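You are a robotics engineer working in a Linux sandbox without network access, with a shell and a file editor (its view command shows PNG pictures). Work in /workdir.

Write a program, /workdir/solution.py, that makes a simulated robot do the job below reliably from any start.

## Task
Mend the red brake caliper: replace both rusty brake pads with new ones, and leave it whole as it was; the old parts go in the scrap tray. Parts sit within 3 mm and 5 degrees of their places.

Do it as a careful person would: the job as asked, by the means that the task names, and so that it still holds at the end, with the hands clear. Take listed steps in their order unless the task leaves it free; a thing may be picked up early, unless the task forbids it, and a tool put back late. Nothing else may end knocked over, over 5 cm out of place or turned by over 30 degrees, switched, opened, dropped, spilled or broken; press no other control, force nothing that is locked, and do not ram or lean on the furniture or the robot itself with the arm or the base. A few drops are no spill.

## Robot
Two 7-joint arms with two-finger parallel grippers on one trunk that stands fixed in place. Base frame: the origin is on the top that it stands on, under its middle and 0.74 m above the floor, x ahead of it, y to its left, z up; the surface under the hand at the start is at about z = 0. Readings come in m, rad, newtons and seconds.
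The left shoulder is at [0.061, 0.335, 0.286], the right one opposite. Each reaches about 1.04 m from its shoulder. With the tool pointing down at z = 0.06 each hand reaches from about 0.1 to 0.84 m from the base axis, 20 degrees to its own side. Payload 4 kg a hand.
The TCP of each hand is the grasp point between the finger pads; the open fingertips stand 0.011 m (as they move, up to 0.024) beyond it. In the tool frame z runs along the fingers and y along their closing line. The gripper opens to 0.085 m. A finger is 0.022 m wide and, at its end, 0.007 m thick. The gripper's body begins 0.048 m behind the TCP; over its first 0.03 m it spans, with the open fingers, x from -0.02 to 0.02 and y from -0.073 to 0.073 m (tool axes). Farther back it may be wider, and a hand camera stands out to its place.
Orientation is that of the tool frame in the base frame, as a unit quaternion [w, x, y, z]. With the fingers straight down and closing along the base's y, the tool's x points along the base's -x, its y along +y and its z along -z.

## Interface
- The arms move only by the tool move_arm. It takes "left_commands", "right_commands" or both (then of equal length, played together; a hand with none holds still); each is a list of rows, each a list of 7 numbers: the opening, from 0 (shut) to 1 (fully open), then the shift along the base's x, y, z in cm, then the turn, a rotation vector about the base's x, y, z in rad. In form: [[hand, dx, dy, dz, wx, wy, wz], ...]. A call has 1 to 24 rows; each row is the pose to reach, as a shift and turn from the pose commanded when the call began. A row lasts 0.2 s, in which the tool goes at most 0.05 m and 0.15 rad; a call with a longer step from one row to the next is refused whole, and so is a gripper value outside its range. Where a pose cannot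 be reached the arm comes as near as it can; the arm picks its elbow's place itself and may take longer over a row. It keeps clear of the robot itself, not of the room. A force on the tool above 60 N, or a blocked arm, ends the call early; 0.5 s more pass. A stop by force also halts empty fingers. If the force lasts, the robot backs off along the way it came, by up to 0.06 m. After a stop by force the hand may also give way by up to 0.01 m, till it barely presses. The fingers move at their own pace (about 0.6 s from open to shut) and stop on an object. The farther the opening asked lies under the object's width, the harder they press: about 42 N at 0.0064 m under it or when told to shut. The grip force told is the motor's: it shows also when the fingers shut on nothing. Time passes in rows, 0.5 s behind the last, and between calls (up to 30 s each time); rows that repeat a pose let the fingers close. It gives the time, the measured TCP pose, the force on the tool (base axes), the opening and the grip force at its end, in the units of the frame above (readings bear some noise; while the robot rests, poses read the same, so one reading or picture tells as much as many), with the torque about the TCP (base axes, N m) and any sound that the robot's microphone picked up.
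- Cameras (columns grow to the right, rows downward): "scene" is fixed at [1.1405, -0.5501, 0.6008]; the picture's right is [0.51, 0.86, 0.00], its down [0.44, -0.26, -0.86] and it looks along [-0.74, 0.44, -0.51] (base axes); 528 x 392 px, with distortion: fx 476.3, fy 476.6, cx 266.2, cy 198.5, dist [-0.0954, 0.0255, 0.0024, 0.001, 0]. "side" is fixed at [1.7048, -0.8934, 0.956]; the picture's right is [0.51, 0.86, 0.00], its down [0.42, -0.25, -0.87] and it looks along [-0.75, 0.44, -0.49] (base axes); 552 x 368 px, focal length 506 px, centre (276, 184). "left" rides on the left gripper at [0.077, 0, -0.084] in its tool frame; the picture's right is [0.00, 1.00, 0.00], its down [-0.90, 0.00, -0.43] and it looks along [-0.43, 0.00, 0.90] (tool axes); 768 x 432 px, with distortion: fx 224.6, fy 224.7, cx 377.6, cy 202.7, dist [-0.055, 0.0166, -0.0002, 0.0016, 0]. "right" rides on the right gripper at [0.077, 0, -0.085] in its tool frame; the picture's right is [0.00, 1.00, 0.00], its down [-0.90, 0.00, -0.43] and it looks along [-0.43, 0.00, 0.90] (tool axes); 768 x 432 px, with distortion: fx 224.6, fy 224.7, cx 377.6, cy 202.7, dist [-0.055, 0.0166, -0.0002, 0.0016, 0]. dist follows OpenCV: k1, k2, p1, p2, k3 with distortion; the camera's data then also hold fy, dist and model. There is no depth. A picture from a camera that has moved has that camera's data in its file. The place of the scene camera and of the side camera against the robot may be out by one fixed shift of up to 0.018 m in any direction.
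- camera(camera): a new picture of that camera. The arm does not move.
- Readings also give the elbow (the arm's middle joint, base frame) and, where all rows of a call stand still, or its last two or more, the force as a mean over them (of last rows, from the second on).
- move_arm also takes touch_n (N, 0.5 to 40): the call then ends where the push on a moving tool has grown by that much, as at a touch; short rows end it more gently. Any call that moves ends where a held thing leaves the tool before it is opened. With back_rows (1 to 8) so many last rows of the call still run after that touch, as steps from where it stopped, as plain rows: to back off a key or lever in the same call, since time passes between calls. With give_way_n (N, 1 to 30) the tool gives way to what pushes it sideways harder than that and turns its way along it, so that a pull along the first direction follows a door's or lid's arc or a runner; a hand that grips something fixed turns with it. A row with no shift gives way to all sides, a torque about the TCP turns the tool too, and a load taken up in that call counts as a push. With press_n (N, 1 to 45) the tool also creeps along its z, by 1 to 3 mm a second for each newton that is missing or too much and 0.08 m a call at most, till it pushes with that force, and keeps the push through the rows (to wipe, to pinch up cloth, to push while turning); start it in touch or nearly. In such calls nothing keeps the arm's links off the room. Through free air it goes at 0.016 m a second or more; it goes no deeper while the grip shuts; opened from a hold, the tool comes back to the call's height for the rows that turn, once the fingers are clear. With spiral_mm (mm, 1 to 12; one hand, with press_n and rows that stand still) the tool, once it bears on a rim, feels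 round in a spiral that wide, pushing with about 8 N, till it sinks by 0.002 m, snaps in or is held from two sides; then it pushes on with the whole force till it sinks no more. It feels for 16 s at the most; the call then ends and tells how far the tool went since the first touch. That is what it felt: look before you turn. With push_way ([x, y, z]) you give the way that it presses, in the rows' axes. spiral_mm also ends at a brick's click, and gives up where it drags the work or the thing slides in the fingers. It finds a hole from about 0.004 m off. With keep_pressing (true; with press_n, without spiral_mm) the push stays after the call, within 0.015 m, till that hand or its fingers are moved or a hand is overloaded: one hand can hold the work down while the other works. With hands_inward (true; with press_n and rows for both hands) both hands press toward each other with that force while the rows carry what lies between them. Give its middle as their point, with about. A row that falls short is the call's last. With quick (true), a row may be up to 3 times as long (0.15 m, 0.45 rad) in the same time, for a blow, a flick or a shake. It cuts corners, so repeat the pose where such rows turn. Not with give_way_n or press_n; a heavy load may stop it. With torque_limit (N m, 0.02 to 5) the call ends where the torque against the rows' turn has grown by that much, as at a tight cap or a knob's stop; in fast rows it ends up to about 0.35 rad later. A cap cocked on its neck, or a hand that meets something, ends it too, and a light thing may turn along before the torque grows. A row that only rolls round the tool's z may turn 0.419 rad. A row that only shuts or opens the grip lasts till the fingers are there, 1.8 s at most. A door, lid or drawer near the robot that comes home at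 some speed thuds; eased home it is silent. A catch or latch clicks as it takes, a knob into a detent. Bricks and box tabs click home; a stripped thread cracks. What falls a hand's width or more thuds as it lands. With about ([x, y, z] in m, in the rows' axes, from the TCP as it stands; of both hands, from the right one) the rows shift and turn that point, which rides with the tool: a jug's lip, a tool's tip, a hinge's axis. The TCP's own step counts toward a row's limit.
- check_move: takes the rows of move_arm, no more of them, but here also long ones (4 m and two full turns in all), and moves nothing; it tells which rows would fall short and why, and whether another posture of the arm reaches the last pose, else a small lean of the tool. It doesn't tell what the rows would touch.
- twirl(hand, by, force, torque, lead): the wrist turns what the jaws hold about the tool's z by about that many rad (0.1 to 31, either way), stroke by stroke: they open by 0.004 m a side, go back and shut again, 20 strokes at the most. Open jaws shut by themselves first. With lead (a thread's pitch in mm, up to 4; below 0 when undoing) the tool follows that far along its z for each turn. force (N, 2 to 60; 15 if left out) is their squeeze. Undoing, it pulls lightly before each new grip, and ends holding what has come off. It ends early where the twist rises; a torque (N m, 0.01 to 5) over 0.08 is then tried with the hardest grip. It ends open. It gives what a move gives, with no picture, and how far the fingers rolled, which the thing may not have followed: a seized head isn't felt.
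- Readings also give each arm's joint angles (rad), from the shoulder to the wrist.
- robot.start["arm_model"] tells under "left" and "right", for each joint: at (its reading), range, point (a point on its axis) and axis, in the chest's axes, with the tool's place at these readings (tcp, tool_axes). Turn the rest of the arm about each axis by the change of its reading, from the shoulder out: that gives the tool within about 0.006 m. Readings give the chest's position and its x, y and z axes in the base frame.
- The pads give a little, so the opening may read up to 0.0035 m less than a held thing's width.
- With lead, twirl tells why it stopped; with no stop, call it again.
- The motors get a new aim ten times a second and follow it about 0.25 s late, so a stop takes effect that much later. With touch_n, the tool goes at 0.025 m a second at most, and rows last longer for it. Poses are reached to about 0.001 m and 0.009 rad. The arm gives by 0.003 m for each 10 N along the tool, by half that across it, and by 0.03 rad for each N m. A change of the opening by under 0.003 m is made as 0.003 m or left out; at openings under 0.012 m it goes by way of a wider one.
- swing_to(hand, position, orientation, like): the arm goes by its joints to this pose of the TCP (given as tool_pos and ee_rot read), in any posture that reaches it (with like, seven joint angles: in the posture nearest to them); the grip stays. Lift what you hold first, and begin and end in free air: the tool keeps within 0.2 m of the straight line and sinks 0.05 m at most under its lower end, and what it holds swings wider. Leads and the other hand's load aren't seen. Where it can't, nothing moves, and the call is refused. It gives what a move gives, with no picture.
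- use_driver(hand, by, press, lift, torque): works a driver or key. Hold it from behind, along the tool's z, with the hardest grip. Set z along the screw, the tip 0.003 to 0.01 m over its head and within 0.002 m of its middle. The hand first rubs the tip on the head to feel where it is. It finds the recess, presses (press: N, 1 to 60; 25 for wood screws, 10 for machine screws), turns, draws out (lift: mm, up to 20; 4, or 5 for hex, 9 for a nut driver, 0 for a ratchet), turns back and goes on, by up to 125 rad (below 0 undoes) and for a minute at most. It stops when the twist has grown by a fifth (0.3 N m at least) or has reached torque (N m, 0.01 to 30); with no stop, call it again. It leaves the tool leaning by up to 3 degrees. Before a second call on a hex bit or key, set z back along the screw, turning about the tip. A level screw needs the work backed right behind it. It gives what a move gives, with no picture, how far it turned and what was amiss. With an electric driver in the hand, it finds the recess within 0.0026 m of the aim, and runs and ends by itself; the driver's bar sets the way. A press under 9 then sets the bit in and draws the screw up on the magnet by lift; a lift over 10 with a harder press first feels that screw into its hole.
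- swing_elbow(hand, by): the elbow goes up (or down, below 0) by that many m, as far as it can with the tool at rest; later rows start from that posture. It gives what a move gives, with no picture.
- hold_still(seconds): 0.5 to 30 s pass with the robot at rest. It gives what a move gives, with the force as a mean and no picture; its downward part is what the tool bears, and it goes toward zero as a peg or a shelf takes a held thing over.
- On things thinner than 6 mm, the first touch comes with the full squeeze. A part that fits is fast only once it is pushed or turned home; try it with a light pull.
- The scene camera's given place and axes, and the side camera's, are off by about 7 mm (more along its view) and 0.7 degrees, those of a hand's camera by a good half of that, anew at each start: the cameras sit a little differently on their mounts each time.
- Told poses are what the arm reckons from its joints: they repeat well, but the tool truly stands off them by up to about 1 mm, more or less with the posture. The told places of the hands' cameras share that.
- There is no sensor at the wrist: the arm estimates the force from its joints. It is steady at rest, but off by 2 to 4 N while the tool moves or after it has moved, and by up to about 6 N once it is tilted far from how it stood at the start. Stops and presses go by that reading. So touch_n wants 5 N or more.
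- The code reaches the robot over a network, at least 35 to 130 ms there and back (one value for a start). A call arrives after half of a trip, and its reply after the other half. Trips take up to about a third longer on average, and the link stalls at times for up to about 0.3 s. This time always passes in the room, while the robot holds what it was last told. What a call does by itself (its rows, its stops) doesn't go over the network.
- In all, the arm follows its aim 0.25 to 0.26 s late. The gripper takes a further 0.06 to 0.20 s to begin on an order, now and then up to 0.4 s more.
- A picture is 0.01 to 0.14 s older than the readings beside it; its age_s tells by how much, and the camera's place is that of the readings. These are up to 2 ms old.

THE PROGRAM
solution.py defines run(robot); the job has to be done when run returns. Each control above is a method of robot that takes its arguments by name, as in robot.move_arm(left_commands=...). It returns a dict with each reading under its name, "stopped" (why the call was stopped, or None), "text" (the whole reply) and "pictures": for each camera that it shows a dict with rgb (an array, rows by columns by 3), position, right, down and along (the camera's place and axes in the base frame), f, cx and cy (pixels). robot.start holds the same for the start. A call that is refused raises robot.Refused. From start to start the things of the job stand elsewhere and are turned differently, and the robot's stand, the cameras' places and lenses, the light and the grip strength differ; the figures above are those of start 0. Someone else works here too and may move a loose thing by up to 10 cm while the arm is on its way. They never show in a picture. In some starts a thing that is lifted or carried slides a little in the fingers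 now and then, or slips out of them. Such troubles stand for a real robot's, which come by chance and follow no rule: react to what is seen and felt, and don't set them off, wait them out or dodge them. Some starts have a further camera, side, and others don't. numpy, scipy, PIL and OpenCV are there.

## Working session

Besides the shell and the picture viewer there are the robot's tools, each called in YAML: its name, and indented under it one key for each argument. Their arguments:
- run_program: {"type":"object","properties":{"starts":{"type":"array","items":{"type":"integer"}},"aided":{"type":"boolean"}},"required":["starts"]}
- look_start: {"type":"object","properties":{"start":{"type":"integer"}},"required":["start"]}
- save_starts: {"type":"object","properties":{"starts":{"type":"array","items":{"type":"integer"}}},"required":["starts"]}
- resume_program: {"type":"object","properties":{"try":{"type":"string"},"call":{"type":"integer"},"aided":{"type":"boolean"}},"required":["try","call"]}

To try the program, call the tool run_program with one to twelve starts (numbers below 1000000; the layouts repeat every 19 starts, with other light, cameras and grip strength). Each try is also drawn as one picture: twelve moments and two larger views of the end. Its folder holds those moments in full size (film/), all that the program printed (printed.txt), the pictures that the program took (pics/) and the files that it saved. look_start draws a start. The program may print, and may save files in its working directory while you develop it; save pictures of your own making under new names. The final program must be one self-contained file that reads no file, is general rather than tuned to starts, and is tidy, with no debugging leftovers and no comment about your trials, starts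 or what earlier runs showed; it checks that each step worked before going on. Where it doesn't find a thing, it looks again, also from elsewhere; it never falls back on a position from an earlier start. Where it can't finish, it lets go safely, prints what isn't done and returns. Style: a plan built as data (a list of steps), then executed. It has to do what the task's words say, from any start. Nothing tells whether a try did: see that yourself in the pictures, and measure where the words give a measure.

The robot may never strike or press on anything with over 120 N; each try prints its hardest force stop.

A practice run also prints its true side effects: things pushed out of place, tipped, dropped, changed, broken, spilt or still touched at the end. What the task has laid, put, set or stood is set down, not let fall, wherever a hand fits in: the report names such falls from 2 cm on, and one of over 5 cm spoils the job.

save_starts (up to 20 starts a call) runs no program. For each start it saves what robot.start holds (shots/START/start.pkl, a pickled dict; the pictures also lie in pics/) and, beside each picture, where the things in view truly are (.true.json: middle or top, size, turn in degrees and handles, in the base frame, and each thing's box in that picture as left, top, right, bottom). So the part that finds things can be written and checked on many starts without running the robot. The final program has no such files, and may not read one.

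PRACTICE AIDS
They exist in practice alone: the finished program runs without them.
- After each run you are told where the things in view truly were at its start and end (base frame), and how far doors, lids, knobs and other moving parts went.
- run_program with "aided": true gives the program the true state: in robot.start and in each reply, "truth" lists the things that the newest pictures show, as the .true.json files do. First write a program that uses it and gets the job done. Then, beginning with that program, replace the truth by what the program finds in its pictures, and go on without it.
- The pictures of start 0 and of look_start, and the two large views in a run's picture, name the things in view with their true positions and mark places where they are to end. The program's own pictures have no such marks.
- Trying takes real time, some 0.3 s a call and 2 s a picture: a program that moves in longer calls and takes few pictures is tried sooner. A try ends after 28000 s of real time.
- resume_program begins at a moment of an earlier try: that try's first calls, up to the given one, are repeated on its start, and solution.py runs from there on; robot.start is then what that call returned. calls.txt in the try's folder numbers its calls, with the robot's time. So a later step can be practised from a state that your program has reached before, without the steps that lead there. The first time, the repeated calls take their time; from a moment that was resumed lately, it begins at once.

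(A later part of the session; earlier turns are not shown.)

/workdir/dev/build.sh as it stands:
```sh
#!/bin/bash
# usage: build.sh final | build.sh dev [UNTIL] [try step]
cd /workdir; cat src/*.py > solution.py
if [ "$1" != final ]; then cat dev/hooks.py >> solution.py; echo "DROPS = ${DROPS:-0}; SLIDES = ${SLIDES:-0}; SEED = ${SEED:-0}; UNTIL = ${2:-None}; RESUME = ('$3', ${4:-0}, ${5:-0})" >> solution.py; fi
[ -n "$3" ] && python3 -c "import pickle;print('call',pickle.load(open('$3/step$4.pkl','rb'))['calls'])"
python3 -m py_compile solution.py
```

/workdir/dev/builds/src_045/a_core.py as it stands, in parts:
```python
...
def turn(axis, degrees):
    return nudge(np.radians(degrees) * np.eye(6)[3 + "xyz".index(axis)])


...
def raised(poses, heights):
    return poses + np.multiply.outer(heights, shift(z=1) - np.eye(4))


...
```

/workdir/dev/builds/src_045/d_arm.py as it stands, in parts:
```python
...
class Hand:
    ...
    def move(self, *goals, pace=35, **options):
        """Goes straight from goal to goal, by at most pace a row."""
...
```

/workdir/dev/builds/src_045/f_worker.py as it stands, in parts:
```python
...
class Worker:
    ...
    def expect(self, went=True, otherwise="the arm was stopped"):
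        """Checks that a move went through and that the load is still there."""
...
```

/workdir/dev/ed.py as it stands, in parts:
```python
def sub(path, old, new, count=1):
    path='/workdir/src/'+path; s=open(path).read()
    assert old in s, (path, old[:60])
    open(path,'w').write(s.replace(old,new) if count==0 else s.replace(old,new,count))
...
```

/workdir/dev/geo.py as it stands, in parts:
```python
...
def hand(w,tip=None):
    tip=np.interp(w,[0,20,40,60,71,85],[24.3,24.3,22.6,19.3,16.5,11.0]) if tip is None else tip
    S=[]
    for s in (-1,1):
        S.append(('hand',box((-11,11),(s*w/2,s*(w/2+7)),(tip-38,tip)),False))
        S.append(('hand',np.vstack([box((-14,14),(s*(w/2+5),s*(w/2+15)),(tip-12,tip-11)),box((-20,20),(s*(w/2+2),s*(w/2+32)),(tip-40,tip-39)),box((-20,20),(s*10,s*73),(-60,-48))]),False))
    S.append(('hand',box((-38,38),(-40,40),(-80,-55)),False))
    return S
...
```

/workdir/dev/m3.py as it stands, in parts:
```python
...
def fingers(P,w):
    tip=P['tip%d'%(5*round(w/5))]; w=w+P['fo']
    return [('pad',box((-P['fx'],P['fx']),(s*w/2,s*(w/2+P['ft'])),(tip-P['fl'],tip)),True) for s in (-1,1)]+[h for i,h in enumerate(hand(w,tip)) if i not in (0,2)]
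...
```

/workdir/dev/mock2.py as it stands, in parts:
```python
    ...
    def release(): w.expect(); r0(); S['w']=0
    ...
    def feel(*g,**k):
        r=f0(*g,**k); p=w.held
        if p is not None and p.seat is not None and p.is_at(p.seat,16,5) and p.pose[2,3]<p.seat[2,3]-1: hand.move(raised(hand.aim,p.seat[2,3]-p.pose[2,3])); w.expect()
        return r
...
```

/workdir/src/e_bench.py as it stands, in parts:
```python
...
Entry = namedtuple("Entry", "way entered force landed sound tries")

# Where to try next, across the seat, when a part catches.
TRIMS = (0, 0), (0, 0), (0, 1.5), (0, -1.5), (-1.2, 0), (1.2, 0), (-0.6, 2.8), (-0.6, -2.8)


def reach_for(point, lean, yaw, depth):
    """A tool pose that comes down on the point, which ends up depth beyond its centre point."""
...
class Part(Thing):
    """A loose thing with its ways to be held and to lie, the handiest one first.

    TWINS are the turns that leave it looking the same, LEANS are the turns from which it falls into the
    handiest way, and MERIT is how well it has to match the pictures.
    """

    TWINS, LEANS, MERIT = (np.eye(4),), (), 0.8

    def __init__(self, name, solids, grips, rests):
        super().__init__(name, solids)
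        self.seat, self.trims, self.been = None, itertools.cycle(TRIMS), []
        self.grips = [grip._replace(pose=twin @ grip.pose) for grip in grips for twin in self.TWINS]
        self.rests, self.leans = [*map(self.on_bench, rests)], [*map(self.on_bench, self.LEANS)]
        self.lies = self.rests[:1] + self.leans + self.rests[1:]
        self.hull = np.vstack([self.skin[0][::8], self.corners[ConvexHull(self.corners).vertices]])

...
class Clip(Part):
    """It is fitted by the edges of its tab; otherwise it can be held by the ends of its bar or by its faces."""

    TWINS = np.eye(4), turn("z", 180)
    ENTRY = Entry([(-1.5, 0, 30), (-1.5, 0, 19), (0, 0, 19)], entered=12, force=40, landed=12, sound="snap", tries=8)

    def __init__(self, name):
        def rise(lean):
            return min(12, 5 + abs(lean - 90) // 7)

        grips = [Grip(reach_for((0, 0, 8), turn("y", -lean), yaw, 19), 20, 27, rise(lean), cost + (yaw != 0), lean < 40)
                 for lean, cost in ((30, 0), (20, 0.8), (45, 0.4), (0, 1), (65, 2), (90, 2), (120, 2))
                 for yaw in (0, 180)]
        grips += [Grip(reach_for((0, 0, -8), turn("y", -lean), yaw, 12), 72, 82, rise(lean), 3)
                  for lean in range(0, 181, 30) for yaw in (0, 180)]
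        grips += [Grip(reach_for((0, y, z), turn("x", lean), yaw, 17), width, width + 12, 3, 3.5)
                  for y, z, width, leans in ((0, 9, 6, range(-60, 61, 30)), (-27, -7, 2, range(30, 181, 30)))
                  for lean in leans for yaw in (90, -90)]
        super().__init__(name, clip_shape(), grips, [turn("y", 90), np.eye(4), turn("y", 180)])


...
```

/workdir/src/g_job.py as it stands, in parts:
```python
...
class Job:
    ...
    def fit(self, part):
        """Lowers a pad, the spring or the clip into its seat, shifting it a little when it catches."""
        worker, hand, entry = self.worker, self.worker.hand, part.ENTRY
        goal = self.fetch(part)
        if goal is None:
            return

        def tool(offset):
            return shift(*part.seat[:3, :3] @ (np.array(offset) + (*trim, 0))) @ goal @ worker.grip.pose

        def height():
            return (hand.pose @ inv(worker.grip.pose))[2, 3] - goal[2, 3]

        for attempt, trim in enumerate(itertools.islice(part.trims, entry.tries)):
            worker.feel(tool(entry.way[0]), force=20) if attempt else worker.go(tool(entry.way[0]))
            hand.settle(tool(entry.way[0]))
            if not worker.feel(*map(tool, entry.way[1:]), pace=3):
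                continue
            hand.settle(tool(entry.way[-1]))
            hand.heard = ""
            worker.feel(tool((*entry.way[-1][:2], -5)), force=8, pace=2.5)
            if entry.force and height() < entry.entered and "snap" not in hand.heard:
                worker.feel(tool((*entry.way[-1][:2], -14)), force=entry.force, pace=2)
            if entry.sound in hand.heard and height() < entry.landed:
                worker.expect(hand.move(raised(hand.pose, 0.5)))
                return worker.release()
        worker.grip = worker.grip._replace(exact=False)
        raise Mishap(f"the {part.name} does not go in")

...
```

```bash
cd /workdir && cat src/f_worker.py; grep -n "def clip_shape" -A14 src/b_models.py; grep -n "def pin_shape" -A10 src/b_models.py
```

```text
# --------------------------------------------------------------------------------------- worker

Choice = namedtuple("Choice", "grip goal cost")


def back(poses):
    return poses @ shift(z=-25)


def hover(poses):
    """Where the tool waits before it comes to a pose, and after it has left it."""
    return raised(back(poses), 45)


class Worker:
    """The working arm and its camera, with the looks and moves that all steps are made of."""

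    def __init__(self, hand, bench):
        self.hand, self.bench = hand, bench
        self.lens, self.wood = np.eye(4), None
        self.held = self.grip = None

    # Moving

    def room(self, poses, opening, *ignored, load=False, roughly=False):
        """How far the hand, and perhaps its load, stay from everything at each pose; the wrist wants a margin."""
        points = hand_points(round(opening), 25 if roughly else 5)
        if load and self.held:
            points = np.vstack([points, apply(inv(self.grip.pose), self.held.hull)])
        margins = np.clip(-40 - points[:, 2], 0, 120) / 10
        return self.bench.clearance(apply(poses, points), self.bench.others(self.held, *ignored), margins).min(-1)

    def expect(self, went=True, otherwise="the arm was stopped"):
        """Checks that a move went through and that the load is still there."""
        if self.held:
            self.held.pose = self.hand.pose @ inv(self.grip.pose)
            if not self.is_holding():
                raise Mishap(f"the {self.held.name} slipped out of the fingers")
        if not went:
            raise Mishap(otherwise)

    def is_holding(self):
        return abs(self.hand.width - self.grip.width) < 3.5 and "left the tool" not in self.hand.text

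    def route(self, goal):
        """A way to the goal that does not swing far out, and rises over whatever stands between."""
        path = np.array(self.hand.sweep(goal))
        outward = path[:, :2, 3] - self.hand.shoulder[:2]
        reach = norm(outward, axis=1, keepdims=True)
        path[:, :2, 3] -= outward * np.maximum(1 - reach[[0, -1]].max(initial=550) / reach, 0)
        lifts, tight = np.zeros(len(path)), np.arange(len(path))
        while len(tight) and lifts.max() < Bench.HILL:
            rooms = self.room(raised(path[tight], lifts[tight]), self.hand.width, self.bench.body, load=True)
            tight = tight[rooms < 14]
            lifts[tight] += 12
        lifts = maximum_filter1d(lifts, 3)
        return *raised(path, np.minimum(np.maximum.accumulate(lifts), np.maximum.accumulate(lifts[::-1])[::-1])), goal

    def travel(self, goal):
        """Goes through free air and tells whether it got there; where the arm falls short, it tries anew."""
        hand = self.hand
        for attempt in range(3):
            if attempt > 1 or hand.is_wound():
                self.unwind()
            hand.move(*self.route(goal))
            self.expect()
            if hand.stopped:
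                self.shun(goal, "the arm was stopped")
            there = norm(gap(hand.pose, goal) * [1, 1, 1, 100, 100, 100]) < 8
            if there and not hand.is_wound():
                break
            hand.aim = hand.pose
        if not there:
            hand.troubles.append(goal)
        return there

    def go(self, goal):
        self.expect(self.travel(goal), "the arm cannot get there")

    def shun(self, pose, reason):
        """Has the next attempt prefer other poses than this one."""
        self.hand.troubles.append(pose)
        raise Mishap(reason)

    def feel(self, *goals, force=9, pace=5):
        """Moves gently and tells whether it got through. The force reading wavers, so a touch has to recur."""
        for goal in goals:
            for _ in range(4):
                start = self.hand.pose
                if self.hand.move(goal, pace=pace, touch_n=force):
                    break
                self.expect("out of reach" not in self.hand.text)
                if norm(gap(start, self.hand.pose)[:3]) < 4:
                    return False
                self.hand.move(blend(self.hand.pose, start, 2 / norm(gap(start, self.hand.pose)[:3])))
            else:
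                return False
        self.expect()
        return True

    def unwind(self):
        """Draws the hand back and, high over the bench, brings the arm to its usual posture."""
        hand = self.hand
        hand.move(back(hand.aim), raised(back(hand.aim), max(0, 310 - hand.aim[2, 3])))
        if not hand.swing(self.home()):
            hand.straighten()
            hand.swing(hand.pose)
        self.expect()

    def home(self):
        """A pose high over the bench, at a comfortable distance from the shoulder."""
        way = self.hand.pose[:2, 3] - self.hand.shoulder[:2]
        yaw = np.degrees(np.arctan2(way[1], way[0]))
        return shift(*self.hand.shoulder[:2], 350) @ turn("z", yaw) @ shift(420) @ turn("z", 180) @ DOWN

    # Looking

    def picture(self):
        view = View(self.hand.picture(), self.hand)
        self.wood = view.wood() if self.wood is None else self.wood
        view.tones -= self.wood
        view.pose = view.pose @ self.lens
        return view

    def viewpoints(self, target, distance, count, *ignored):
        """Tool poses from which the camera sees the target from so many sides."""
        sides = np.array(list(itertools.product(range(0, 360, 15), (65, 78, 52, 105, 118))))
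        cameras = np.array([shift(*target) @ turn("z", azimuth) @ turn("y", elevation + 90) @ turn("z", 90)
                            for azimuth, elevation in sides]) @ shift(z=-distance)
        poses = cameras @ inv(self.hand.mount)
        sight = target + (cameras[:, None, :3, 3] - target) * np.linspace(25 / distance, 1, 20)[:, None]
        costs = (self.hand.strain(poses) + np.abs(sides[:, 1] - 65) / 30 + 3 * (sides[:, 1] > 90)
                 + 0.15 * np.abs(self.hand.posture(poses) - self.hand.posture(self.hand.aim)).sum(1)
                 + 2 * (self.bench.clearance(sight, self.bench.others(self.held, *ignored)).min(1) < 0))
        costs[self.room(poses, self.hand.width if self.held else Hand.WIDE, load=True) < 15] = np.inf
        chosen, bearings = [], np.radians(sides[:, 0] + 180 * (sides[:, 1] > 90))
        while len(chosen) < count and np.isfinite(costs.min()):
            chosen.append(costs.argmin())
            apart = np.abs(wrap(bearings - bearings[chosen[-1]]))
            costs = costs + np.where(apart < 0.3, np.inf, 5 * np.maximum(1 - apart / min(2 * np.pi / count, 1.6), 0))
        return sorted(poses[chosen], key=lambda pose: self.hand.posture(pose)[6])

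    def look(self, target, distance, count, *ignored):
        """Pictures of the target from several sides, from farther off if the arm cannot come that near."""
        if not self.held:
            self.hand.opening = Hand.WIDE
        for stretch in (1, 1.25, 1.6, 0.8, 2.2):
            poses = self.viewpoints(target, distance * stretch, count, *ignored)
            if len(poses) >= min(count, 2):
                break
        views = []
        for pose in poses:
            self.travel(pose)
            views.append(self.picture())
        return views

    # Handling

    def reachable(self, part, pose, grips):
        """Those of the grips that can be had on the part at a pose, each just clear of what it lies on."""
        tools = pose @ np.array([grip.pose for grip in grips]).reshape(-1, 4, 4)
        costs = [grip.cost for grip in grips] + self.hand.strain(tools) + self.hand.strain(hover(tools))
        for k in np.argsort(costs)[:np.isfinite(costs).sum()]:
            grip, tries = grips[k], raised(tools[k], np.arange(grips[k].rise + 1))
            rooms = np.minimum(self.room(tries, grip.width, part), self.room(tries, grip.opening, part))
            tool = tries[np.argmax(rooms >= min(rooms.max(), 0.9))]
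            if rooms.max() > 0.3 and self.room(np.array([back(tool), hover(tool)]), grip.opening, part).min() > 2:
                yield grip._replace(pose=inv(pose) @ tool, cost=costs[k])

    def pair(self, part, grips, goals, costs=0, loosely=False, is_good=None):
        """The grip and the goal that strain the arm least and bump into nothing, or None.

        The grips come by rising cost, and each goal is a series of poses that the part has to pass.
        Where it is set down loosely, the fingertips may touch a little before it does.
        """
        best, goals, costs = Choice(None, None, np.inf), np.array(goals), costs + np.zeros(len(goals))
        for grip in grips if len(goals) else ():
            if grip.cost >= best.cost:
                break
            tools = raised(goals @ grip.pose, loosely * (grip.rise + 1))
            totals = grip.cost + costs + self.hand.strain(tools).max(1) + self.hand.strain(hover(tools[:, 0]))
            order = np.argsort(totals)[:(totals < best.cost).sum()]
            for k in order[self.room(tools[order, 0], grip.opening, part, roughly=True) > 1][:400]:
                leaving = np.array([tools[k, 0], back(tools[k, 0]), hover(tools[k, 0])])
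                if self.room(leaving, grip.opening, part).min() > 1 and self.room(tools[k], grip.width, part).min() > 1:
                    if not is_good or is_good(goals[k, 0]):
                        best = Choice(grip, goals[k, 0], totals[k])
                        break
                    costs[k] = np.inf
        return best if best.grip else None

    def choose(self, part, grips, *goals):
        """Pairs a goal with a grip that can be had on the part where it is; in the hand, it keeps its grip."""
        return self.pair(part, [self.grip] if self.held else self.reachable(part, part.pose, grips), *goals)

    def approach(self, pose):
        """Comes gently from above to a pose."""
        self.expect(self.hand.move(hover(pose)))
        if not self.feel(back(pose), pose @ shift(z=-2)):
            self.shun(pose, "the way down is blocked")
        self.hand.settle(pose)

    def grasp(self, part, grip):
        """Shuts the fingers on the part; on a flat one, with their tips down on the bench."""
        hand, pose = self.hand, part.pose @ grip.pose
        hand.opening = grip.opening
        self.go(hover(pose))
        hand.jaws(grip.opening)
        self.approach(pose)
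        above = apply(pose, hand_points(round(grip.width)))[:, 2].min()
        if above < 4:
            hand.move(raised(pose, -above - 1), pace=1.5, touch_n=6)
        hand.jaws(0)
        miss = gap(np.eye(4), inv(pose) @ hand.pose) * [1, 0, 1, 0, 1, 0]
        self.held, self.grip = part, grip._replace(pose=grip.pose @ nudge(miss), cost=0)
        if not self.is_holding():
            self.shun(pose, f"the fingers missed the {part.name}")

    def lift(self):
        freed = self.held.way_out() @ self.hand.aim
        if not np.allclose(freed, self.hand.aim):
            self.feel(freed, force=25)
        goal = raised(self.hand.aim, 70)
        self.expect(self.feel(goal, force=15, pace=8) or self.hand.move(goal, pace=4), f"the {self.held.name} is stuck")

    def release(self):
        """Opens the fingers and takes them away."""
        self.hand.jaws(self.grip.opening)
        self.held = None
        self.expect(self.hand.move(back(self.hand.aim), hover(self.hand.aim), pace=10))

    def set_down(self, goal):
        """Lowers the load onto the bench or the tray till it touches."""
        pose = goal @ self.grip.pose
        if self.feel(raised(pose, self.grip.rise + 5)):
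            self.feel(raised(pose, -10), force=6, pace=2.5)
        self.expect(self.hand.pose[2, 3] < pose[2, 3] + 30, "the way down is blocked")
        self.release()

    def twist(self, axis, distance, lead, swing):
        """Works the held pin along its hole, turning it to and fro; gives how far the hand got."""
        hand, sense = self.hand, np.sign(distance)
        hold, last, trim, done = inv(axis) @ hand.aim, np.zeros(4), np.zeros(2), [0]
        while done[-1] < abs(distance) - 0.3 and (len(done) < 8 or done[-1] > done[-7] + 1):
            target = np.r_[sense * min(done[-1] + lead, abs(distance) + 2), trim, swing * (-1) ** len(done)]
            count = max(3, int(np.ceil(abs(target[3] - last[3]) / 7)))
            stroke = np.linspace(last, target, count + 1)[1:]
            self.expect(hand.play([axis @ shift(*row[:3]) @ turn("x", row[3]) @ hold for row in stroke]))
            reached = (inv(axis) @ hand.pose @ inv(hold))[:3, 3]
            last, trim = target, np.clip(trim - 0.3 * reached[1:], -3, 3)
            done.append(sense * reached[0])
        self.expect(hand.move(axis @ shift(sense * done[-1]) @ hold))
        return done[-1]

    def shove(self, axis, distance):
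        """Pushes against the axis with shut fingers, a little harder each time, till nothing gives."""
        hand, start = self.hand, self.hand.pose
        hold, trim, done, lag = inv(axis) @ hand.aim, np.zeros(2), 0, 0
        while done < distance + 3:
            ahead = min(done + min(lag + 8, 18), distance + 12)
            self.expect(hand.move(axis @ shift(-ahead, *trim) @ hold, pace=4))
            reached = gap(start, hand.pose)[:3] @ axis[:3, :3]
            if -reached[0] < done + 0.7 and lag > 7:
                break
            done, trim = -reached[0], np.clip(trim - 0.7 * reached[1:], -6, 6)
            lag = ahead - done
        self.expect(hand.move(axis @ shift(5 - done) @ hold))
90:def clip_shape():
91-    """The origin is the middle; the bar runs along y, with its slots downward and the tab on top."""
92-    solids = [Solid("gold", box(both(3), both(10), (-1, 17))),
93-              Solid("gold", box(both(1.15), both(36), (-8.5, -1))),
94-              Solid("gold", box(both(1.15), both(24.6), (-17, -8)))]
95-    return solids + [Solid("gold", box(both(1.15), (s * 30.4, s * 36), (-17, -8))) for s in SIDES]
96-
97-
98-def spring_shape():
99-    """The origin lies under the knob, level with the feet; the short arm runs along x."""
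100-    solids = [Solid("steel", box(both(28.5), both(7), (4.5, 6.5))),
101-              Solid("steel", box(both(8), both(34), (6.5, 8.5))),
102-              Solid("steel", box(both(7), both(7), (6, 22.5)))]
103-    for s in SIDES:
104-        solids += [Solid("steel", box(both(8), (s * 33.5, s * 35.5), (7, 14))),
80:def pin_shape():
81-    """The origin is the middle and x runs to the head. The flanks mirror the bench, so only a core shows."""
82-    solids = []
83-    for radius, profile in (3, ((-52, 1.5), (-47.5, 3), (38, 3))), (5.5, ((37.5, 5.5), (51.5, 5.5))):
84-        whole = lathe(0, (0, 0), *profile)
85-        solids += [Solid("steel", whole * (1, 0.7, 0.45) + (0, 0, 0.5 * radius)),
86-                   Solid("mirror", whole * (1, 0.1, 0.5) - (0, 0, 0.5 * radius), crisp=False)]
87-    return solids
88-
89-
90-def clip_shape():
```

```bash
cd /workdir && awk '$1>=935 && $1<=1021' runs/051_start3003/log.txt | sed -E 's/ +/ /g; s/\[ /[/g; s/ \]/]/g' | cut -c1-210 | head -130
```

```text
 935 2019.4 search clip 0.23 0.63 [441.1 -579.7 -2.] ypr [10.7 86.4 -94.8] err [0.1 1.3 -5.] true yaw 105.0 tilt 90
 935 2019.4 fit clip 0.80 [440.5 -580.5 2.8] ypr [153.7 88.4 48.2] err [-0.5 0.5 -0.2] true yaw 105.0 tilt 90
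 935 2019.4 search clip 0.18 0.58 [440.3 -581.3 3.] ypr [105.2 90. 0.] err [-0.7 -0.3 0.] true yaw 105.0 tilt 90
 935 2019.4 fit clip 0.75 [440.5 -580.6 3.] ypr [105.4 90. 0.] err [-0.5 0.4 0.] true yaw 105.0 tilt 90
 935 2019.4 search clip 0.17 0.57 [440.5 -580.6 3.] ypr [105.4 90. 0.] err [-0.5 0.4 0.] true yaw 105.0 tilt 90
 935 2019.4 judge 1.24
 935 2019.4 fit scrap tray 0.03 [227.2 -354.4 15.] ypr [75.2 0. 0.] err [3.2 -2.4 0.] true yaw -105.0 tilt 0
 935 2019.4 search clip 0.21 0.61 [441. -580.2 -1.1] ypr [17.2 85.5 -88.] err [-0. 0.8 -4.1] true yaw 105.0 tilt 90
 935 2019.4 search clip 0.23 0.63 [441. -579.8 -1.9] ypr [26.1 86.4 -79.4] err [0. 1.2 -4.9] true yaw 105.0 tilt 90
 935 2019.4 fit clip 0.73 [440.8 -580.4 1.7] ypr [92.1 88. -13.5] err [-0.2 0.6 -1.3] true yaw 105.0 tilt 90
 935 2019.4 search clip 0.18 0.58 [440.5 -581.3 2.9] ypr [105.6 90. 0.] err [-0.5 -0.3 -0.1] true yaw 105.0 tilt 90
 935 2019.4 fit clip 0.75 [440.5 -580.5 2.9] ypr [105.5 90. 0.] err [-0.5 0.5 -0.1] true yaw 105.0 tilt 90
 935 2019.4 search clip 0.17 0.57 [440.5 -580.5 2.9] ypr [105.5 90. 0.] err [-0.5 0.5 -0.1] true yaw 105.0 tilt 90
 935 2019.4 judge 1.24
 935 2019.4 search clip 0.26 0.65 [446.3 -587.6 2.9] ypr [105.2 0.8 -4.1] err [5.3 -6.6 -0.1] true yaw 105.0 tilt 90
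 935 2019.4 search clip 0.29 0.68 [445.8 -588.1 2.1] ypr [106.5 3.7 -2.8] err [4.8 -7.1 -0.9] true yaw 105.0 tilt 90
 935 2019.4 fit clip 0.27 [445.4 -588.8 -0.2] ypr [104.8 5.4 -2.9] err [4.4 -7.8 -3.2] true yaw 105.0 tilt 90
 935 2019.4 search clip 0.19 0.59 [445.4 -588.8 -0.2] ypr [104.8 5.4 -2.9] err [4.4 -7.8 -3.2] true yaw 105.0 tilt 90
 935 2019.4 judge -1.85
 935 2019.4 search clip 0.17 0.57 [442.9 -594.4 -4.] ypr [98.7 50.5 173.3] err [1.9 -13.4 -7.] true yaw 105.0 tilt 90
 935 2019.4 search clip 0.17 0.58 [443.3 -594.5 -4.4] ypr [100.6 55.6 175.3] err [2.3 -13.5 -7.4] true yaw 105.0 tilt 90
 935 2019.4 fit clip 0.40 [445. -595.9 -3.3] ypr [103.6 57.6 177.9] err [4. -14.9 -6.3] true yaw 105.0 tilt 90
 935 2019.4 search clip 0.10 0.54 [445. -595.9 -3.3] ypr [103.6 57.6 177.9] err [4. -14.9 -6.3] true yaw 105.0 tilt 90
 935 2019.4 judge -1.25
 935 2019.4 measure clip True [440.5 -580.6 3.] ypr [105.4 90. 0.] err [-0.5 0.4 0.] true yaw 105.0 tilt 90
 935 2019.4 choose grip [-20.5 0. 24.5] [5. -0. -8.7] w 20 cost 0.05 goal [164.4 -28.8 106.] tool z [0. -5. -8.7] q [1.4 0.7 0. 1.7 -0.1 1.3 -0.2]
 940 2037.9 search clip 0.39 0.79 [439.6 -579.1 3.] ypr [105.9 90. 0.] err [-1.4 1.9 0.] true yaw 105.0 tilt 90
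 940 2037.9 fit clip 0.89 [440.6 -580.4 3.] ypr [104.1 90. 0.] err [-0.4 0.6 0.] true yaw 105.0 tilt 90
 949 2049.1 grasped clip [433.9 -557.5 21.3] w 20.00 q [0. 1.1 0.1 2.3 1.3 -1.2 0.2]
 959 2076.1 ! move_arm [163.7 -9.7 145.4] [-1.6 1.4 -1.] touch 8
 959 2076.1 felt clip [-0.7 -0.8 15.5] 8
 969 2085.5 ! move_arm [164.7 -9.9 144.7] [-2. 1.6 0.7] touch 8
 969 2085.5 felt clip [-0.7 0.4 14.6] 8
 978 2094.5 ! move_arm [165.6 -10.5 145.4] [-2.2 2.8 -1.1] touch 8
 978 2094.5 felt clip [0. 1.3 15.5] 8
 983 2100.0 ! move_arm [163.2 -9.6 145.3] [0. 2.6 0.] touch 8
 983 2100.0 felt clip [-0.9 -1.1 15.4] 8
 987 2104.9 ! move_arm [164.4 -9.3 144.2] [-0.5 2.3 -0.7] touch 8
 989 2107.1 ! move_arm [164.9 -9.6 143.4] [-0.9 1.3 -1.3] touch 8
 989 2107.1 felt clip [-0.9 0.6 13.4] 8
 995 2113.7 ! move_arm [164. -11.5 144.2] [-1. 2.1 -1.1] touch 8
 997 2115.8 ! move_arm [164.1 -11.2 144.] [-0.9 1.6 -1.4] touch 8
 997 2115.8 felt clip [0.7 -0.4 14.] 8
1007 2126.3 ! move_arm [165.8 -9.1 133.2] [-3.3 1.6 -0.7] touch 8
1009 2128.4 ! move_arm [165.9 -9.5 132.7] [-3.5 0.7 0.] touch 8
1009 2128.4 felt clip [-0.9 1.7 2.8] 8
1017 2139.8 ! move_arm [161. -10.4 136.7] [-1.2 3. -1.6] touch 8
1019 2142.1 ! move_arm [161.1 -10.3 136.4] [-0.6 2.9 -0.8] touch 8
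1019 2142.1 felt clip [-0.1 -3.3 6.5] 8
1020 2145.1 ! move_arm [161.4 -9.7 116.4] [-3.1 2. -1.1] stopped in row 11 (right hand): the held thing left the tool; the commanded pose is now the measured one
1020 2145.1 MISHAP in fit the clip slipped out of the fingers
1020 2145.1 recover
```

```bash
cd /workdir && for r in runs/050_start* runs/04[0-4]_start*; do [ -f $r/log.txt ] && { echo -n "$(basename $r): "; grep "felt clip" $r/log.txt | sed -E 's/ +/ /g' | wc -l; }; done | tr '\n' ' '; echo; grep "felt clip" runs/050_start3022/log.txt | cut -c1-200
```

```text
050_start2029: 1 050_start3003: 0 050_start3017: 1 050_start3022: 0 050_start3036: 1 050_start3041: 1 050_start3055: 1 050_start3060: 1 050_start3074: 1 050_start3079: 0 040_start201: 1 040_start203: 9 040_start206: 1 040_start207: 1 040_start209: 1 040_start211: 0 040_start212: 6 040_start213: 1 040_start215: 1 040_start216: 1 040_start224: 1 040_start229: 2 042_start1000: 0 042_start1001: 1 042_start1002: 0 042_start1003: 1 042_start1004: 1 042_start1005: 1 042_start1006: 1 042_start1007: 1 042_start1008: 1 042_start1009: 5 043_start1002: 0 044_start302: 1 044_start303: 0 044_start305: 1 044_start307: 1 044_start308: 0 044_start309: 1 044_start310: 1 044_start311: 10 044_start312: 8 044_start314: 1 
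```

```bash
cd /workdir && for r in runs/050_start* runs/04[0-4]_start*; do [ -f $r/log.txt ] && { echo -n "$(basename $r): "; awk '/===== snap/{f=1} f' $r/log.txt | grep -E "felt clip|grasped clip|INJECT|MISHAP" | sed -E 's/ +/ /g; s/^ ?[0-9]+ [0-9.]+ //; s/ q \[.*//; s/felt clip //; s/grasped clip \[.*\] w/G/; s/\[ /[/' | cut -c1-50| tr '\n' '|'; echo; }; done | cut -c1-520; grep -n "def caliper_shape" -A22 src/b_models.py
```

```text
050_start2029: G 19.90|[0.1 0.2 0.5] 8|
050_start3003: 
050_start3017: G 20.00|[-0.3 0.3 0.3] 8|
050_start3022: G 20.00|
050_start3036: G 20.00|MISHAP in take the clip slipped out of the fingers|G 20.00|G 20.00|[-0.2 0.1 1.5] 8|
050_start3041: G 20.10|[-0.3 0.6 -0.2] 8|
050_start3055: G 20.00|[-0.5 0.5 0.7] 8|
050_start3060: G 19.90|[-0.1 0.2 0.5] 8|
050_start3074: G 19.90|[-0.1 0.2 0.3] 8|
050_start3079: 
040_start201: G 20.40|[0.8 0.8 4.2] 8|
040_start203: G 20.00|INJECTED SLIDE clip [0. -0. 8.2]|[-0.1 0.4 14.8] 8|[0.2 0.3 14.6] 8|[0. 1.4 14.8] 8|[-0.6 -0.8 14.9] 8|[-1.2 0.2 14.3] 8|[1.3 0.2 14.3] 8|[0. 3.2 15.3] 8|[-0.1 -2.8 15. ] 8|MISHAP in fit the clip does not go in|G 20.00|[-0.5 0.2 -0. ] 8|
040_start206: G 19.60|MISHAP in go the clip slipped out of the fingers|G 72.00|G 19.90|[-0.1 -0.1 1. ] 8|
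040_start207: G 20.00|INJECTED SLIDE clip [-0. -0. 8.7]|MISHAP in go the clip slipped out of the fingers|G 20.00|[-0.1 0.3 0.1] 8|
040_start209: G 20.10|INJECTED DROP clip [603.2 -256.2 106.7]|MISHAP in go the clip slipped out of the fingers|G 72.00|INJECTED SLIDE clip [0. -0. 8.]|G 20.10|[0.8 -0.4 0.2] 8|
040_start211: 
040_start212: G 20.00|[-0.1 -0.5 5.2] 8|[-0.2 -0.5 -0.6] 8|[0.4 1.1 2.1] 8|[-0.8 -0.8 -2. ] 8|[-0.5 2.4 1.7] 8|MISHAP in fit the clip does not go in|G 20.00|[-0.1 -0.1 0.3] 8|
040_start213: G 20.00|INJECTED DROP clip [737.7 33.6 44.8]|MISHAP in take the clip slipped out of the fingers|G 20.00|G 20.00|[0.1 0.1 1.2] 8|
040_start215: G 19.90|[0.2 0.3 -0.5] 8|
040_start216: G 20.00|[0.2 0.2 1. ] 8|
040_start224: G 20.00|[0.8 -0.3 4.3] 8|
040_start229: G 19.90|[0.2 0.3 5.3] 8|[-0.3 -0.2 5.4] 8|
042_start1000: G 20.20|
042_start1001: G 19.90|[0.4 0.6 4. ] 8|
042_start1002: 
042_start1003: G 20.10|[-0.2 -0.3 -0.2] 8|
042_start1004: G 20.10|[-0.7 0.1 0.4] 8|
042_start1005: G 19.90|[0.3 0.4 0.1] 8|
042_start1006: G 20.00|[-1. 0.5 5.4] 8|
042_start1007: G 20.00|[-0.7 -0. -0.5] 8|
042_start1008: G 20.00|[-0.2 0. 0.9] 8|
042_start1009: G 20.10|[-0.8 1. 13.8] 8|[0.2 0.3 14. ] 8|[-0.7 1.4 13.9] 8|[-0. -1.8 14. ] 8|[-1.5 0.4 3.8] 8|
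043_start1002: 
044_start302: G 20.30|INJECTED SLIDE clip [0. -0. 4.8]|[-0.5 -0.9 2.4] 8|
044_start303: 
044_start305: G 20.00|INJECTED DROP clip [433.1 -557.1 74.6]|MISHAP in take the clip slipped out of the fingers|G 20.00|INJECTED SLIDE clip [-0. -0. 8.7]|G 20.00|[-0.4 -0.1 2. ] 8|
044_start307: G 20.50|INJECTED DROP clip [616. -286.4 59.9]|MISHAP in take the clip slipped out of the fingers|G 20.00|[0.4 0.6 3.2] 8|
044_start308: 
044_start309: G 20.00|[0.3 -0. 0.5] 8|
044_start310: G 20.00|MISHAP in take the clip slipped out of the fingers|G 20.00|[-0. 0.2 1. ] 8|
044_start311: G 20.00|INJECTED DROP clip [615.3 -271.1 67.2]|MISHAP in take the clip slipped out of the fingers|G 20.00|[0.5 -1.4 4.9] 8|[0. -0.6 -2. ] 8|[-1. -0. -2.6] 8|MISHAP in fit the clip does not go in|G 20.00|[-0.4 -1. 4.9] 8|[0.5 -0.1 -0.9] 8|[0.8 -0. -1.3] 8|[0.5 -0.2 -1.2] 8|[-0.5 -0.3 -1.5] 8|[-0.3 2.7 2. ] 8|MISHAP in fit the clip does not go in|G 20.00|[0.2 0.4 1. ] 8|
044_start312: G 20.00|INJECTED DROP clip [527.6 25.8 89.6]|MISHAP in go the clip slipped out of the fingers|G 20.00|MISHAP in go the clip slipped out of the fingers|MISHAP in grasp the fingers missed the clip|G 20.00|MISHAP in go the clip slipped out of the fingers|G 20.00|G 20.00|INJECTED SLIDE clip [-0. 0. 6.5]|[0.6 0. 14.4] 8|[0.5 -0.2 14.3] 8|[0.1 2.2 15.3] 8|[0.4 -1.5 15.1] 8|[-1.4 -0.2 14.5] 8|[1.1 -0.1 14.2] 8|[0. 2.7 14.8] 8|[-0.9 -1.7 14.8] 8|MISHAP in fit the clip does not go in|G 20.00|
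044_start314: G 20.00|[-0.1 -0.2 0. ] 8|
51:def caliper_shape():
52-    arc = np.linspace(0.25, np.pi - 0.25, 16)
53-    flank = [(s * y, z) for s in SIDES for y, z in ((59, 69.6), (63.5, 64), (63.5, 41), (59, 34.6))]
54-    solids = [Solid("slate", box(both(85.9), both(85.9), (0, 6))),
55-              Solid("dark", box(both(26), both(45), (6, 40)), crisp=False),
56-              Solid("steel", prism(0, both(10), np.c_[82 * np.cos(arc), 82 * np.sin(arc) - 13]), crisp=False),
57-              Solid("dark", lathe(2, (0, 49), (78, 5), (97, 4)), crisp=False)]
58-    for s in SIDES:
59-        solids += [Solid("red", prism(0, both(26.3), rounded((s * 38.9, s * 62.7), (45, 78.2), 1.5))),
60-                   Solid("red", prism(0, (s * 26.7, s * 46.3), flank)),
61-                   Solid("red", lathe(0, (0, 50.6), (s * 40, 19.4), (s * 58.6, 19.4), (s * 61.6, 16.4)))]
62-        for t in SIDES:
63-            boss = [*ring((t * PIN_Y, PIN_Z), 8.2), (t * 16, 69), (t * 38, 69)]
64-            solids += [Solid("red", prism(0, (s * 26.4, s * 38.9), boss)),
65-                       Solid("steel", lathe(2, (s * 73, t * 73), (6, 6), (10, 4)), crisp=False),
66-                       Solid("dark", lathe(0, (t * 49, 55), (s * 44, 6), (s * 51, 6)), crisp=False)]
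67-    return solids
68-
69-
70-def pad_shape(colour, thickness):
71-    """The origin is the middle of the back's lower edge; x runs to the lining and z to the ears."""
72-    solids = [Solid(colour, prism(0, (0, 5), rounded(both(38), (0, 48), 3))),
73-              Solid("dark", box((5, thickness), both(35.5), (1, 43)))]
```

```bash
cd /workdir && for r in 040_start212 044_start311 040_start229 040_start201; do echo "== $r"; awk '/===== snap/{f=1} f' runs/$r/log.txt | grep -E "felt clip|! |snap|MISHAP" | sed -E 's/ +/ /g; s/ q \[.*//; s/\[ /[/g' | cut -c1-110 | head -24; done; grep -n "felt" -B6 -A6 dev/hooks.py | head -60; sed -n '1005,1022p' runs/051_start3003/calls.txt | cut -c1-220
```

```text
== 040_start212
 862 1563.0 ===== snap the clip on cpu 89.58 pics 100
 890 1623.0 ! move_arm [409. -135.2 136.3] [-1.6 -1.8 2.3] touch 8
 892 1625.3 ! move_arm [409.4 -135.4 135.3] [0.1 0.5 1.2] touch 8
 892 1625.3 felt clip [-0.1 -0.5 5.2] 8
 900 1637.6 ! move_arm [410.1 -135.6 129.4] [-0.4 0.6 2.8] touch 8
 902 1639.7 ! move_arm [409.5 -135.4 129.6] [-0.3 0.6 2.2] touch 8
 902 1639.7 felt clip [-0.2 -0.5 -0.6] 8
 911 1652.0 ! move_arm [409.7 -134. 132.3] [-0.5 0.3 1.5] touch 8
 913 1654.1 ! move_arm [409.8 -133.9 132.1] [-1.1 0.5 1.4] touch 8
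 913 1654.1 felt clip [0.4 1.1 2.1] 8
 929 1677.3 ! move_arm [408.3 -135.7 128. ] [-0.8 0.1 2.4] touch 8
 931 1679.6 ! move_arm [408.7 -135.7 128.1] [-0.5 -0.5 2. ] touch 8
 931 1679.6 felt clip [-0.8 -0.8 -2. ] 8
 939 1691.3 ! move_arm [411.4 -134.6 128.2] [-1.2 -0.7 3.6] touch 8
 946 1702.1 ! move_arm [408.8 -132.6 131.9] [-1.3 -1.6 2.5] touch 8
 948 1704.2 ! move_arm [409. -132.4 131.8] [0.3 1. 1.7] touch 8
 948 1704.2 felt clip [-0.5 2.4 1.7] 8
 957 1717.7 MISHAP in fit the clip does not go in
 964 1739.4 ! move_arm [817.3 -265.9 21.3] [-0.1 1.5 4. ] touch 6
 966 1741.6 ! move_arm [817.1 -266.3 21.8] [-3. 2.2 4. ] touch 6
1000 1818.6 ! move_arm [409.4 -134.9 130.4] [-1.5 1. 0.8] touch 8 heard: snap
1002 1820.9 ! move_arm [409.5 -134.9 130.4] [-2.4 0.3 0.7] touch 8
1002 1820.9 felt clip [-0.1 -0.1 0.3] 8
== 044_start311
1079 2271.5 ===== snap the clip on cpu 238.85 pics 175
1101 2315.6 MISHAP in take the clip slipped out of the fingers
1132 2388.8 ! move_arm [409.1 -136.7 135. ] [2.2 0.6 1.7] touch 8
1134 2391.1 ! move_arm [409.5 -137. 135.3] [0.9 -1.9 1.5] touch 8
1134 2391.1 felt clip [0.5 -1.4 4.9] 8
1145 2406.8 ! move_arm [409.4 -136.1 128.4] [1.7 1.1 1.6] touch 8
1147 2409.0 ! move_arm [409.3 -136.2 128.6] [1. 0. 1.] touch 8
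1147 2409.0 felt clip [0. -0.6 -2. ] 8
1155 2420.8 ! move_arm [409.3 -134.4 131.7] [2.4 0.4 0.6] touch 8
1181 2462.8 ! move_arm [408.4 -135.4 128.2] [1.7 -0.2 1.6] touch 8
1183 2465.2 ! move_arm [408.3 -135.5 128. ] [1.9 1.8 1.4] touch 8
1183 2465.2 felt clip [-1. -0. -2.6] 8
1192 2478.4 MISHAP in fit the clip does not go in
1199 2501.4 ! move_arm [617.6 -265.9 21.5] [1.5 0.9 1.4] touch 6
1201 2503.6 ! move_arm [616.7 -266. 21.7] [0.7 0.6 0.5] touch 6
1235 2578.2 ! move_arm [409.1 -136.5 134.9] [-0.4 -1.5 3. ] touch 8
1237 2580.4 ! move_arm [409.1 -136.6 134.9] [1. -0.5 2.9] touch 8
1237 2580.4 felt clip [-0.4 -1. 4.9] 8
1245 2593.1 ! move_arm [409. -136.1 129.4] [1.4 1.9 1.3] touch 8
1247 2595.4 ! move_arm [410. -135.7 129.1] [2.3 1.9 -0.4] touch 8
1247 2595.4 felt clip [0.5 -0.1 -0.9] 8
1256 2608.3 ! move_arm [409.7 -135.4 128.9] [0.7 -1.8 1.8] touch 8
1258 2610.6 ! move_arm [410.1 -135.5 128.6] [1.9 -1.4 1.3] touch 8
1258 2610.6 felt clip [0.8 -0. -1.3] 8
== 040_start229
1014 1944.5 ===== snap the clip on cpu 94.56 pics 121
1042 2017.4 ! move_arm [165.2 -10.9 136.2] [0.4 0.6 2.8] touch 8
1044 2019.5 ! move_arm [165.1 -11.1 136. ] [0.2 0.7 1.8] touch 8
1044 2019.5 felt clip [0.2 0.3 5.3] 8
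1053 2031.8 ! move_arm [164.6 -10.3 135.5] [-0.8 0.9 0.1] touch 8
1055 2033.8 ! move_arm [164.5 -10.6 136.1] [-0.7 -1.2 -0.1] touch 8
1055 2033.8 felt clip [-0.3 -0.2 5.4] 8
1062 2044.5 ! move_arm [165.7 -11.3 136.6] [-1.3 0. 1. ] touch 8
1069 2055.2 ! move_arm [163.3 -10.5 136. ] [-0.8 1.7 -0.3] touch 8
1077 2067.8 ! move_arm [165. -9. 121.6] [-0.2 -2.1 11.1] heard: snap
== 040_start201
 552 1079.2 ===== snap the clip on cpu 82.45 pics 75
 584 1141.2 ! move_arm [409.7 -134.2 133.1] [0.5 0.2 1.9] touch 8
 586 1143.4 ! move_arm [409.5 -133.9 133.3] [3. 0.7 -0.5] touch 8
 586 1143.4 felt clip [0.8 0.8 4.2] 8
 587 1146.0 ! move_arm [410.4 -134.4 125.7] [1. -0.9 23.1] heard: snap
92-trace(Worker, 'twist', lambda w, r, ax, d, *a: log("twist", d, '->', r, w.hand.force))
93-trace(Worker, 'shove', lambda w, r, ax, d: log("shove", d, (inv(ax) @ w.hand.pose)[:3, 3], w.hand.force))
94-trace(Job, 'judge', lambda j, r, *a: log("  judge", r[0]))
95-_feel = Worker.feel
96-def feel(w, *g, **k):
97-    r = _feel(w, *g, **k)
98:    if not r and w.held and w.held.seat is not None and norm(w.held.pose[:3, 3] - w.held.seat[:3, 3]) < 120: log("felt", w.held.name, (inv(w.held.seat) @ w.held.pose)[:3, 3], k.get('force'))
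99-    return r
100-Worker.feel = feel
101-_shove = Worker.shove
102-def shove(w, ax, d):
103-    move = w.hand.move
104-    def m(*g, **k): r = move(*g, **k); log("   shoving", (inv(ax) @ w.hand.pose)[:3, 3], w.hand.force @ ax[:3, :3]); return r
1005 2123.2 s move_arm
1006 2124.0 s move_arm
1007 2126.3 s move_arm
1008 2127.1 s move_arm
1009 2128.4 s move_arm
1010 2130.8 s move_arm
1011 2133.2 s move_arm
1012 2133.9 s move_arm
1013 2134.7 s move_arm
1014 2135.5 s move_arm
1015 2136.8 s move_arm
1016 2137.6 s move_arm
1017 2139.8 s move_arm
1018 2140.6 s move_arm
1019 2142.1 s move_arm
1020 2145.1 s move_arm
1021 2146.3 s move_arm
1022 2149.5 s move_arm
```

```bash
cd /workdir && cat > /tmp/p.py <<'EOF'
exec(open('/workdir/dev/ed.py').read())
sub('e_bench.py', '''
# Where to try next, across the seat, when a part catches.
TRIMS = (0, 0), (0, 0), (0, 1.5), (0, -1.5), (-1.2, 0), (1.2, 0), (-0.6, 2.8), (-0.6, -2.8)

''', '''
''')
sub('e_bench.py', '''    handiest way, and MERIT is how well it has to match the pictures.
    """

    TWINS, LEANS, MERIT = (np.eye(4),), (), 0.8
''', '''    handiest way, MERIT is how well it has to match the pictures, and TRIMS are the places across its seat
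    that are tried in turn when it catches.
    """

    TWINS, LEANS, MERIT = (np.eye(4),), (), 0.8
    TRIMS = (0, 0), (0, 0), (0, 1.5), (0, -1.5), (-1.2, 0), (1.2, 0), (-0.6, 2.8), (-0.6, -2.8)
''')
sub('e_bench.py', 'itertools.cycle(TRIMS)', 'itertools.cycle(self.TRIMS)')
sub('e_bench.py', '''    TWINS = np.eye(4), turn("z", 180)
    ENTRY = Entry([(-1.5, 0, 30), (-1.5, 0, 19), (0, 0, 19)], entered=12, force=40, landed=12, sound="snap", tries=8)
''', '''    TWINS = np.eye(4), turn("z", 180)
    TRIMS = (0, 0), (-1.2, 0), (-2.4, 0)
    ENTRY = Entry([(-1.5, 0, 30), (-1.5, 0, 19), (0, 0, 19)], entered=12, force=40, landed=12, sound="snap", tries=3)
''')
sub('g_job.py', 'enumerate(itertools.islice(part.trims, entry.tries)):', 'enumerate([next(part.trims) for _ in range(entry.tries)]):')
sub('g_job.py', '''            if entry.force and height() < entry.entered and "snap" not in hand.heard:
                worker.feel(tool((*entry.way[-1][:2], -14)), force=entry.force, pace=2)
            if entry.sound in hand.heard and height() < entry.landed:
                worker.expect(hand.move(raised(hand.pose, 0.5)))
                return worker.release()
''', '''            press = entry.force and height() < entry.entered and "snap" not in hand.heard
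            if press:
                worker.feel(tool((*entry.way[-1][:2], -14)), force=entry.force, pace=2)
            if entry.sound in hand.heard and height() < entry.landed:
                worker.expect(hand.move(raised(hand.pose, 0.5)))
                return worker.release()
            if press:  # A press that fails turns the part in the fingers.
                break
''')
EOF
python3 /tmp/p.py && python3 dev/lint.py; grep -n "TRIMS" src/*.py; sed -n 150,166p src/e_bench.py; dev/build.sh dev None runs/051_start3003 11
```

```text
unused def run
src/e_bench.py:148:    handiest way, MERIT is how well it has to match the pictures, and TRIMS are the places across its seat
src/e_bench.py:153:    TRIMS = (0, 0), (0, 0), (0, 1.5), (0, -1.5), (-1.2, 0), (1.2, 0), (-0.6, 2.8), (-0.6, -2.8)
src/e_bench.py:157:        self.seat, self.trims, self.been = None, itertools.cycle(self.TRIMS), []
src/e_bench.py:243:    TRIMS = (0, 0), (-1.2, 0), (-2.4, 0)
    """

    TWINS, LEANS, MERIT = (np.eye(4),), (), 0.8
    TRIMS = (0, 0), (0, 0), (0, 1.5), (0, -1.5), (-1.2, 0), (1.2, 0), (-0.6, 2.8), (-0.6, -2.8)

    def __init__(self, name, solids, grips, rests):
        super().__init__(name, solids)
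        self.seat, self.trims, self.been = None, itertools.cycle(self.TRIMS), []
        self.grips = [grip._replace(pose=twin @ grip.pose) for grip in grips for twin in self.TWINS]
        self.rests, self.leans = [*map(self.on_bench, rests)], [*map(self.on_bench, self.LEANS)]
        self.lies = self.rests[:1] + self.leans + self.rests[1:]
        self.hull = np.vstack([self.skin[0][::8], self.corners[ConvexHull(self.corners).vertices]])

    def on_bench(self, lie):
        return shift(*-apply(lie, self.middle)[:2], -apply(lie, self.corners)[:, 2].min()) @ lie

    def bench_grips(self, rests, tilt):
call 929
```

```bash
cd /workdir && dev/build.sh final && cp solution.py dev/builds/solution_052.py && wc -l solution.py && grep -nE "open\(|pickle|truth|import " solution.py; awk 'length>120' solution.py | wc -l
```

```text
1866 solution.py
6:import itertools
7:from collections import namedtuple
8:from copy import copy
9:from functools import cache, cached_property
11:import cv2
12:import numpy as np
13:from numpy.linalg import inv, norm
14:from scipy.ndimage import maximum_filter1d
15:from scipy.spatial import ConvexHull
16:from scipy.spatial.transform import Rotation
0
```

run_program:
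  starts: [4000,4005]

```text
start 4000: the program ran to its end; ended at 1174 s after 638 calls; force stops 0; side effects: none; picture: runs/052_start4000/film.png
truly, at the start (base frame, m): new brake pad middle [0.198, -0.155, 0.036], turned 0.0 degrees; new brake pad middle [0.262, -0.155, 0.036], turned 0.0 degrees; cross spring middle [0.47, -0.135, 0.095], turned 0.0 degrees; pad pin middle [0.472, -0.162, 0.096], turned -92.0 degrees; pad pin middle [0.472, -0.108, 0.096], turned -92.0 degrees; pin clip middle [0.429, -0.135, 0.106], turned 0.0 degrees; rusty brake pad middle [0.448, -0.135, 0.072], turned 0.0 degrees; rusty brake pad middle [0.492, -0.135, 0.072], turned 180.0 degrees; scrap top [0.751, -0.118, 0.004], turned -13.0 degrees; leaflet middle [0.423, 0.123, 0.133], turned -5.0 degrees; scrap tray middle [0.751, -0.118, 0.015], turned -13.0 degrees
truly, at the end (base frame, m): new brake pad middle [0.489, -0.135, 0.072], turned -180.0 degrees; new brake pad middle [0.451, -0.135, 0.072], turned 0.0 degrees; cross spring middle [0.47, -0.136, 0.095], turned 0.0 degrees; pad pin middle [0.472, -0.162, 0.096], turned -90.0 degrees; pad pin middle [0.472, -0.108, 0.096], turned -90.0 degrees; pin clip middle [0.429, -0.135, 0.106], turned 0.0 degrees; rusty brake pad middle [0.787, -0.139, 0.009], turned 167.0 degrees; rusty brake pad middle [0.725, -0.106, 0.008], turned 54.0 degrees; scrap top [0.751, -0.118, 0.004], turned -13.0 degrees; leaflet middle [0.423, 0.123, 0.133], turned -5.0 degrees
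Both pads are replaced and the caliper is whole again.

start 4005: the program ran to its end; ended at 1371 s after 683 calls; force stops 0; side effects: none; picture: runs/052_start4005/film.png
truly, at the start (base frame, m): new brake pad middle [0.145, 0.202, 0.036], turned -90.0 degrees; new brake pad middle [0.145, 0.138, 0.036], turned -90.0 degrees; cross spring middle [0.165, -0.07, 0.095], turned -90.0 degrees; pad pin middle [0.138, -0.072, 0.096], turned 178.0 degrees; pad pin middle [0.192, -0.072, 0.096], turned 178.0 degrees; pin clip middle [0.165, -0.029, 0.106], turned -90.0 degrees; rusty brake pad middle [0.165, -0.048, 0.072], turned -90.0 degrees; rusty brake pad middle [0.165, -0.092, 0.072], turned 90.0 degrees; scrap top [0.22, -0.335, 0.004], turned -69.0 degrees; leaflet middle [0.418, 0.055, 0.133], turned -69.0 degrees; scrap tray middle [0.22, -0.335, 0.015], turned -69.0 degrees
truly, at the end (base frame, m): new brake pad middle [0.166, -0.051, 0.072], turned -90.0 degrees; new brake pad middle [0.165, -0.089, 0.072], turned 90.0 degrees; cross spring middle [0.165, -0.07, 0.095], turned -90.0 degrees; pad pin middle [0.138, -0.071, 0.096], turned -179.0 degrees; pad pin middle [0.192, -0.071, 0.096], turned -179.0 degrees; pin clip middle [0.165, -0.029, 0.106], turned -90.0 degrees; rusty brake pad middle [0.217, -0.291, 0.011], turned -67.0 degrees; rusty brake pad middle [0.227, -0.363, 0.008], turned -87.0 degrees; scrap top [0.22, -0.335, 0.004], turned -69.0 degrees; leaflet middle [0.418, 0.055, 0.133], turned -69.0 degrees
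Both pads are replaced and the caliper is whole again.
```

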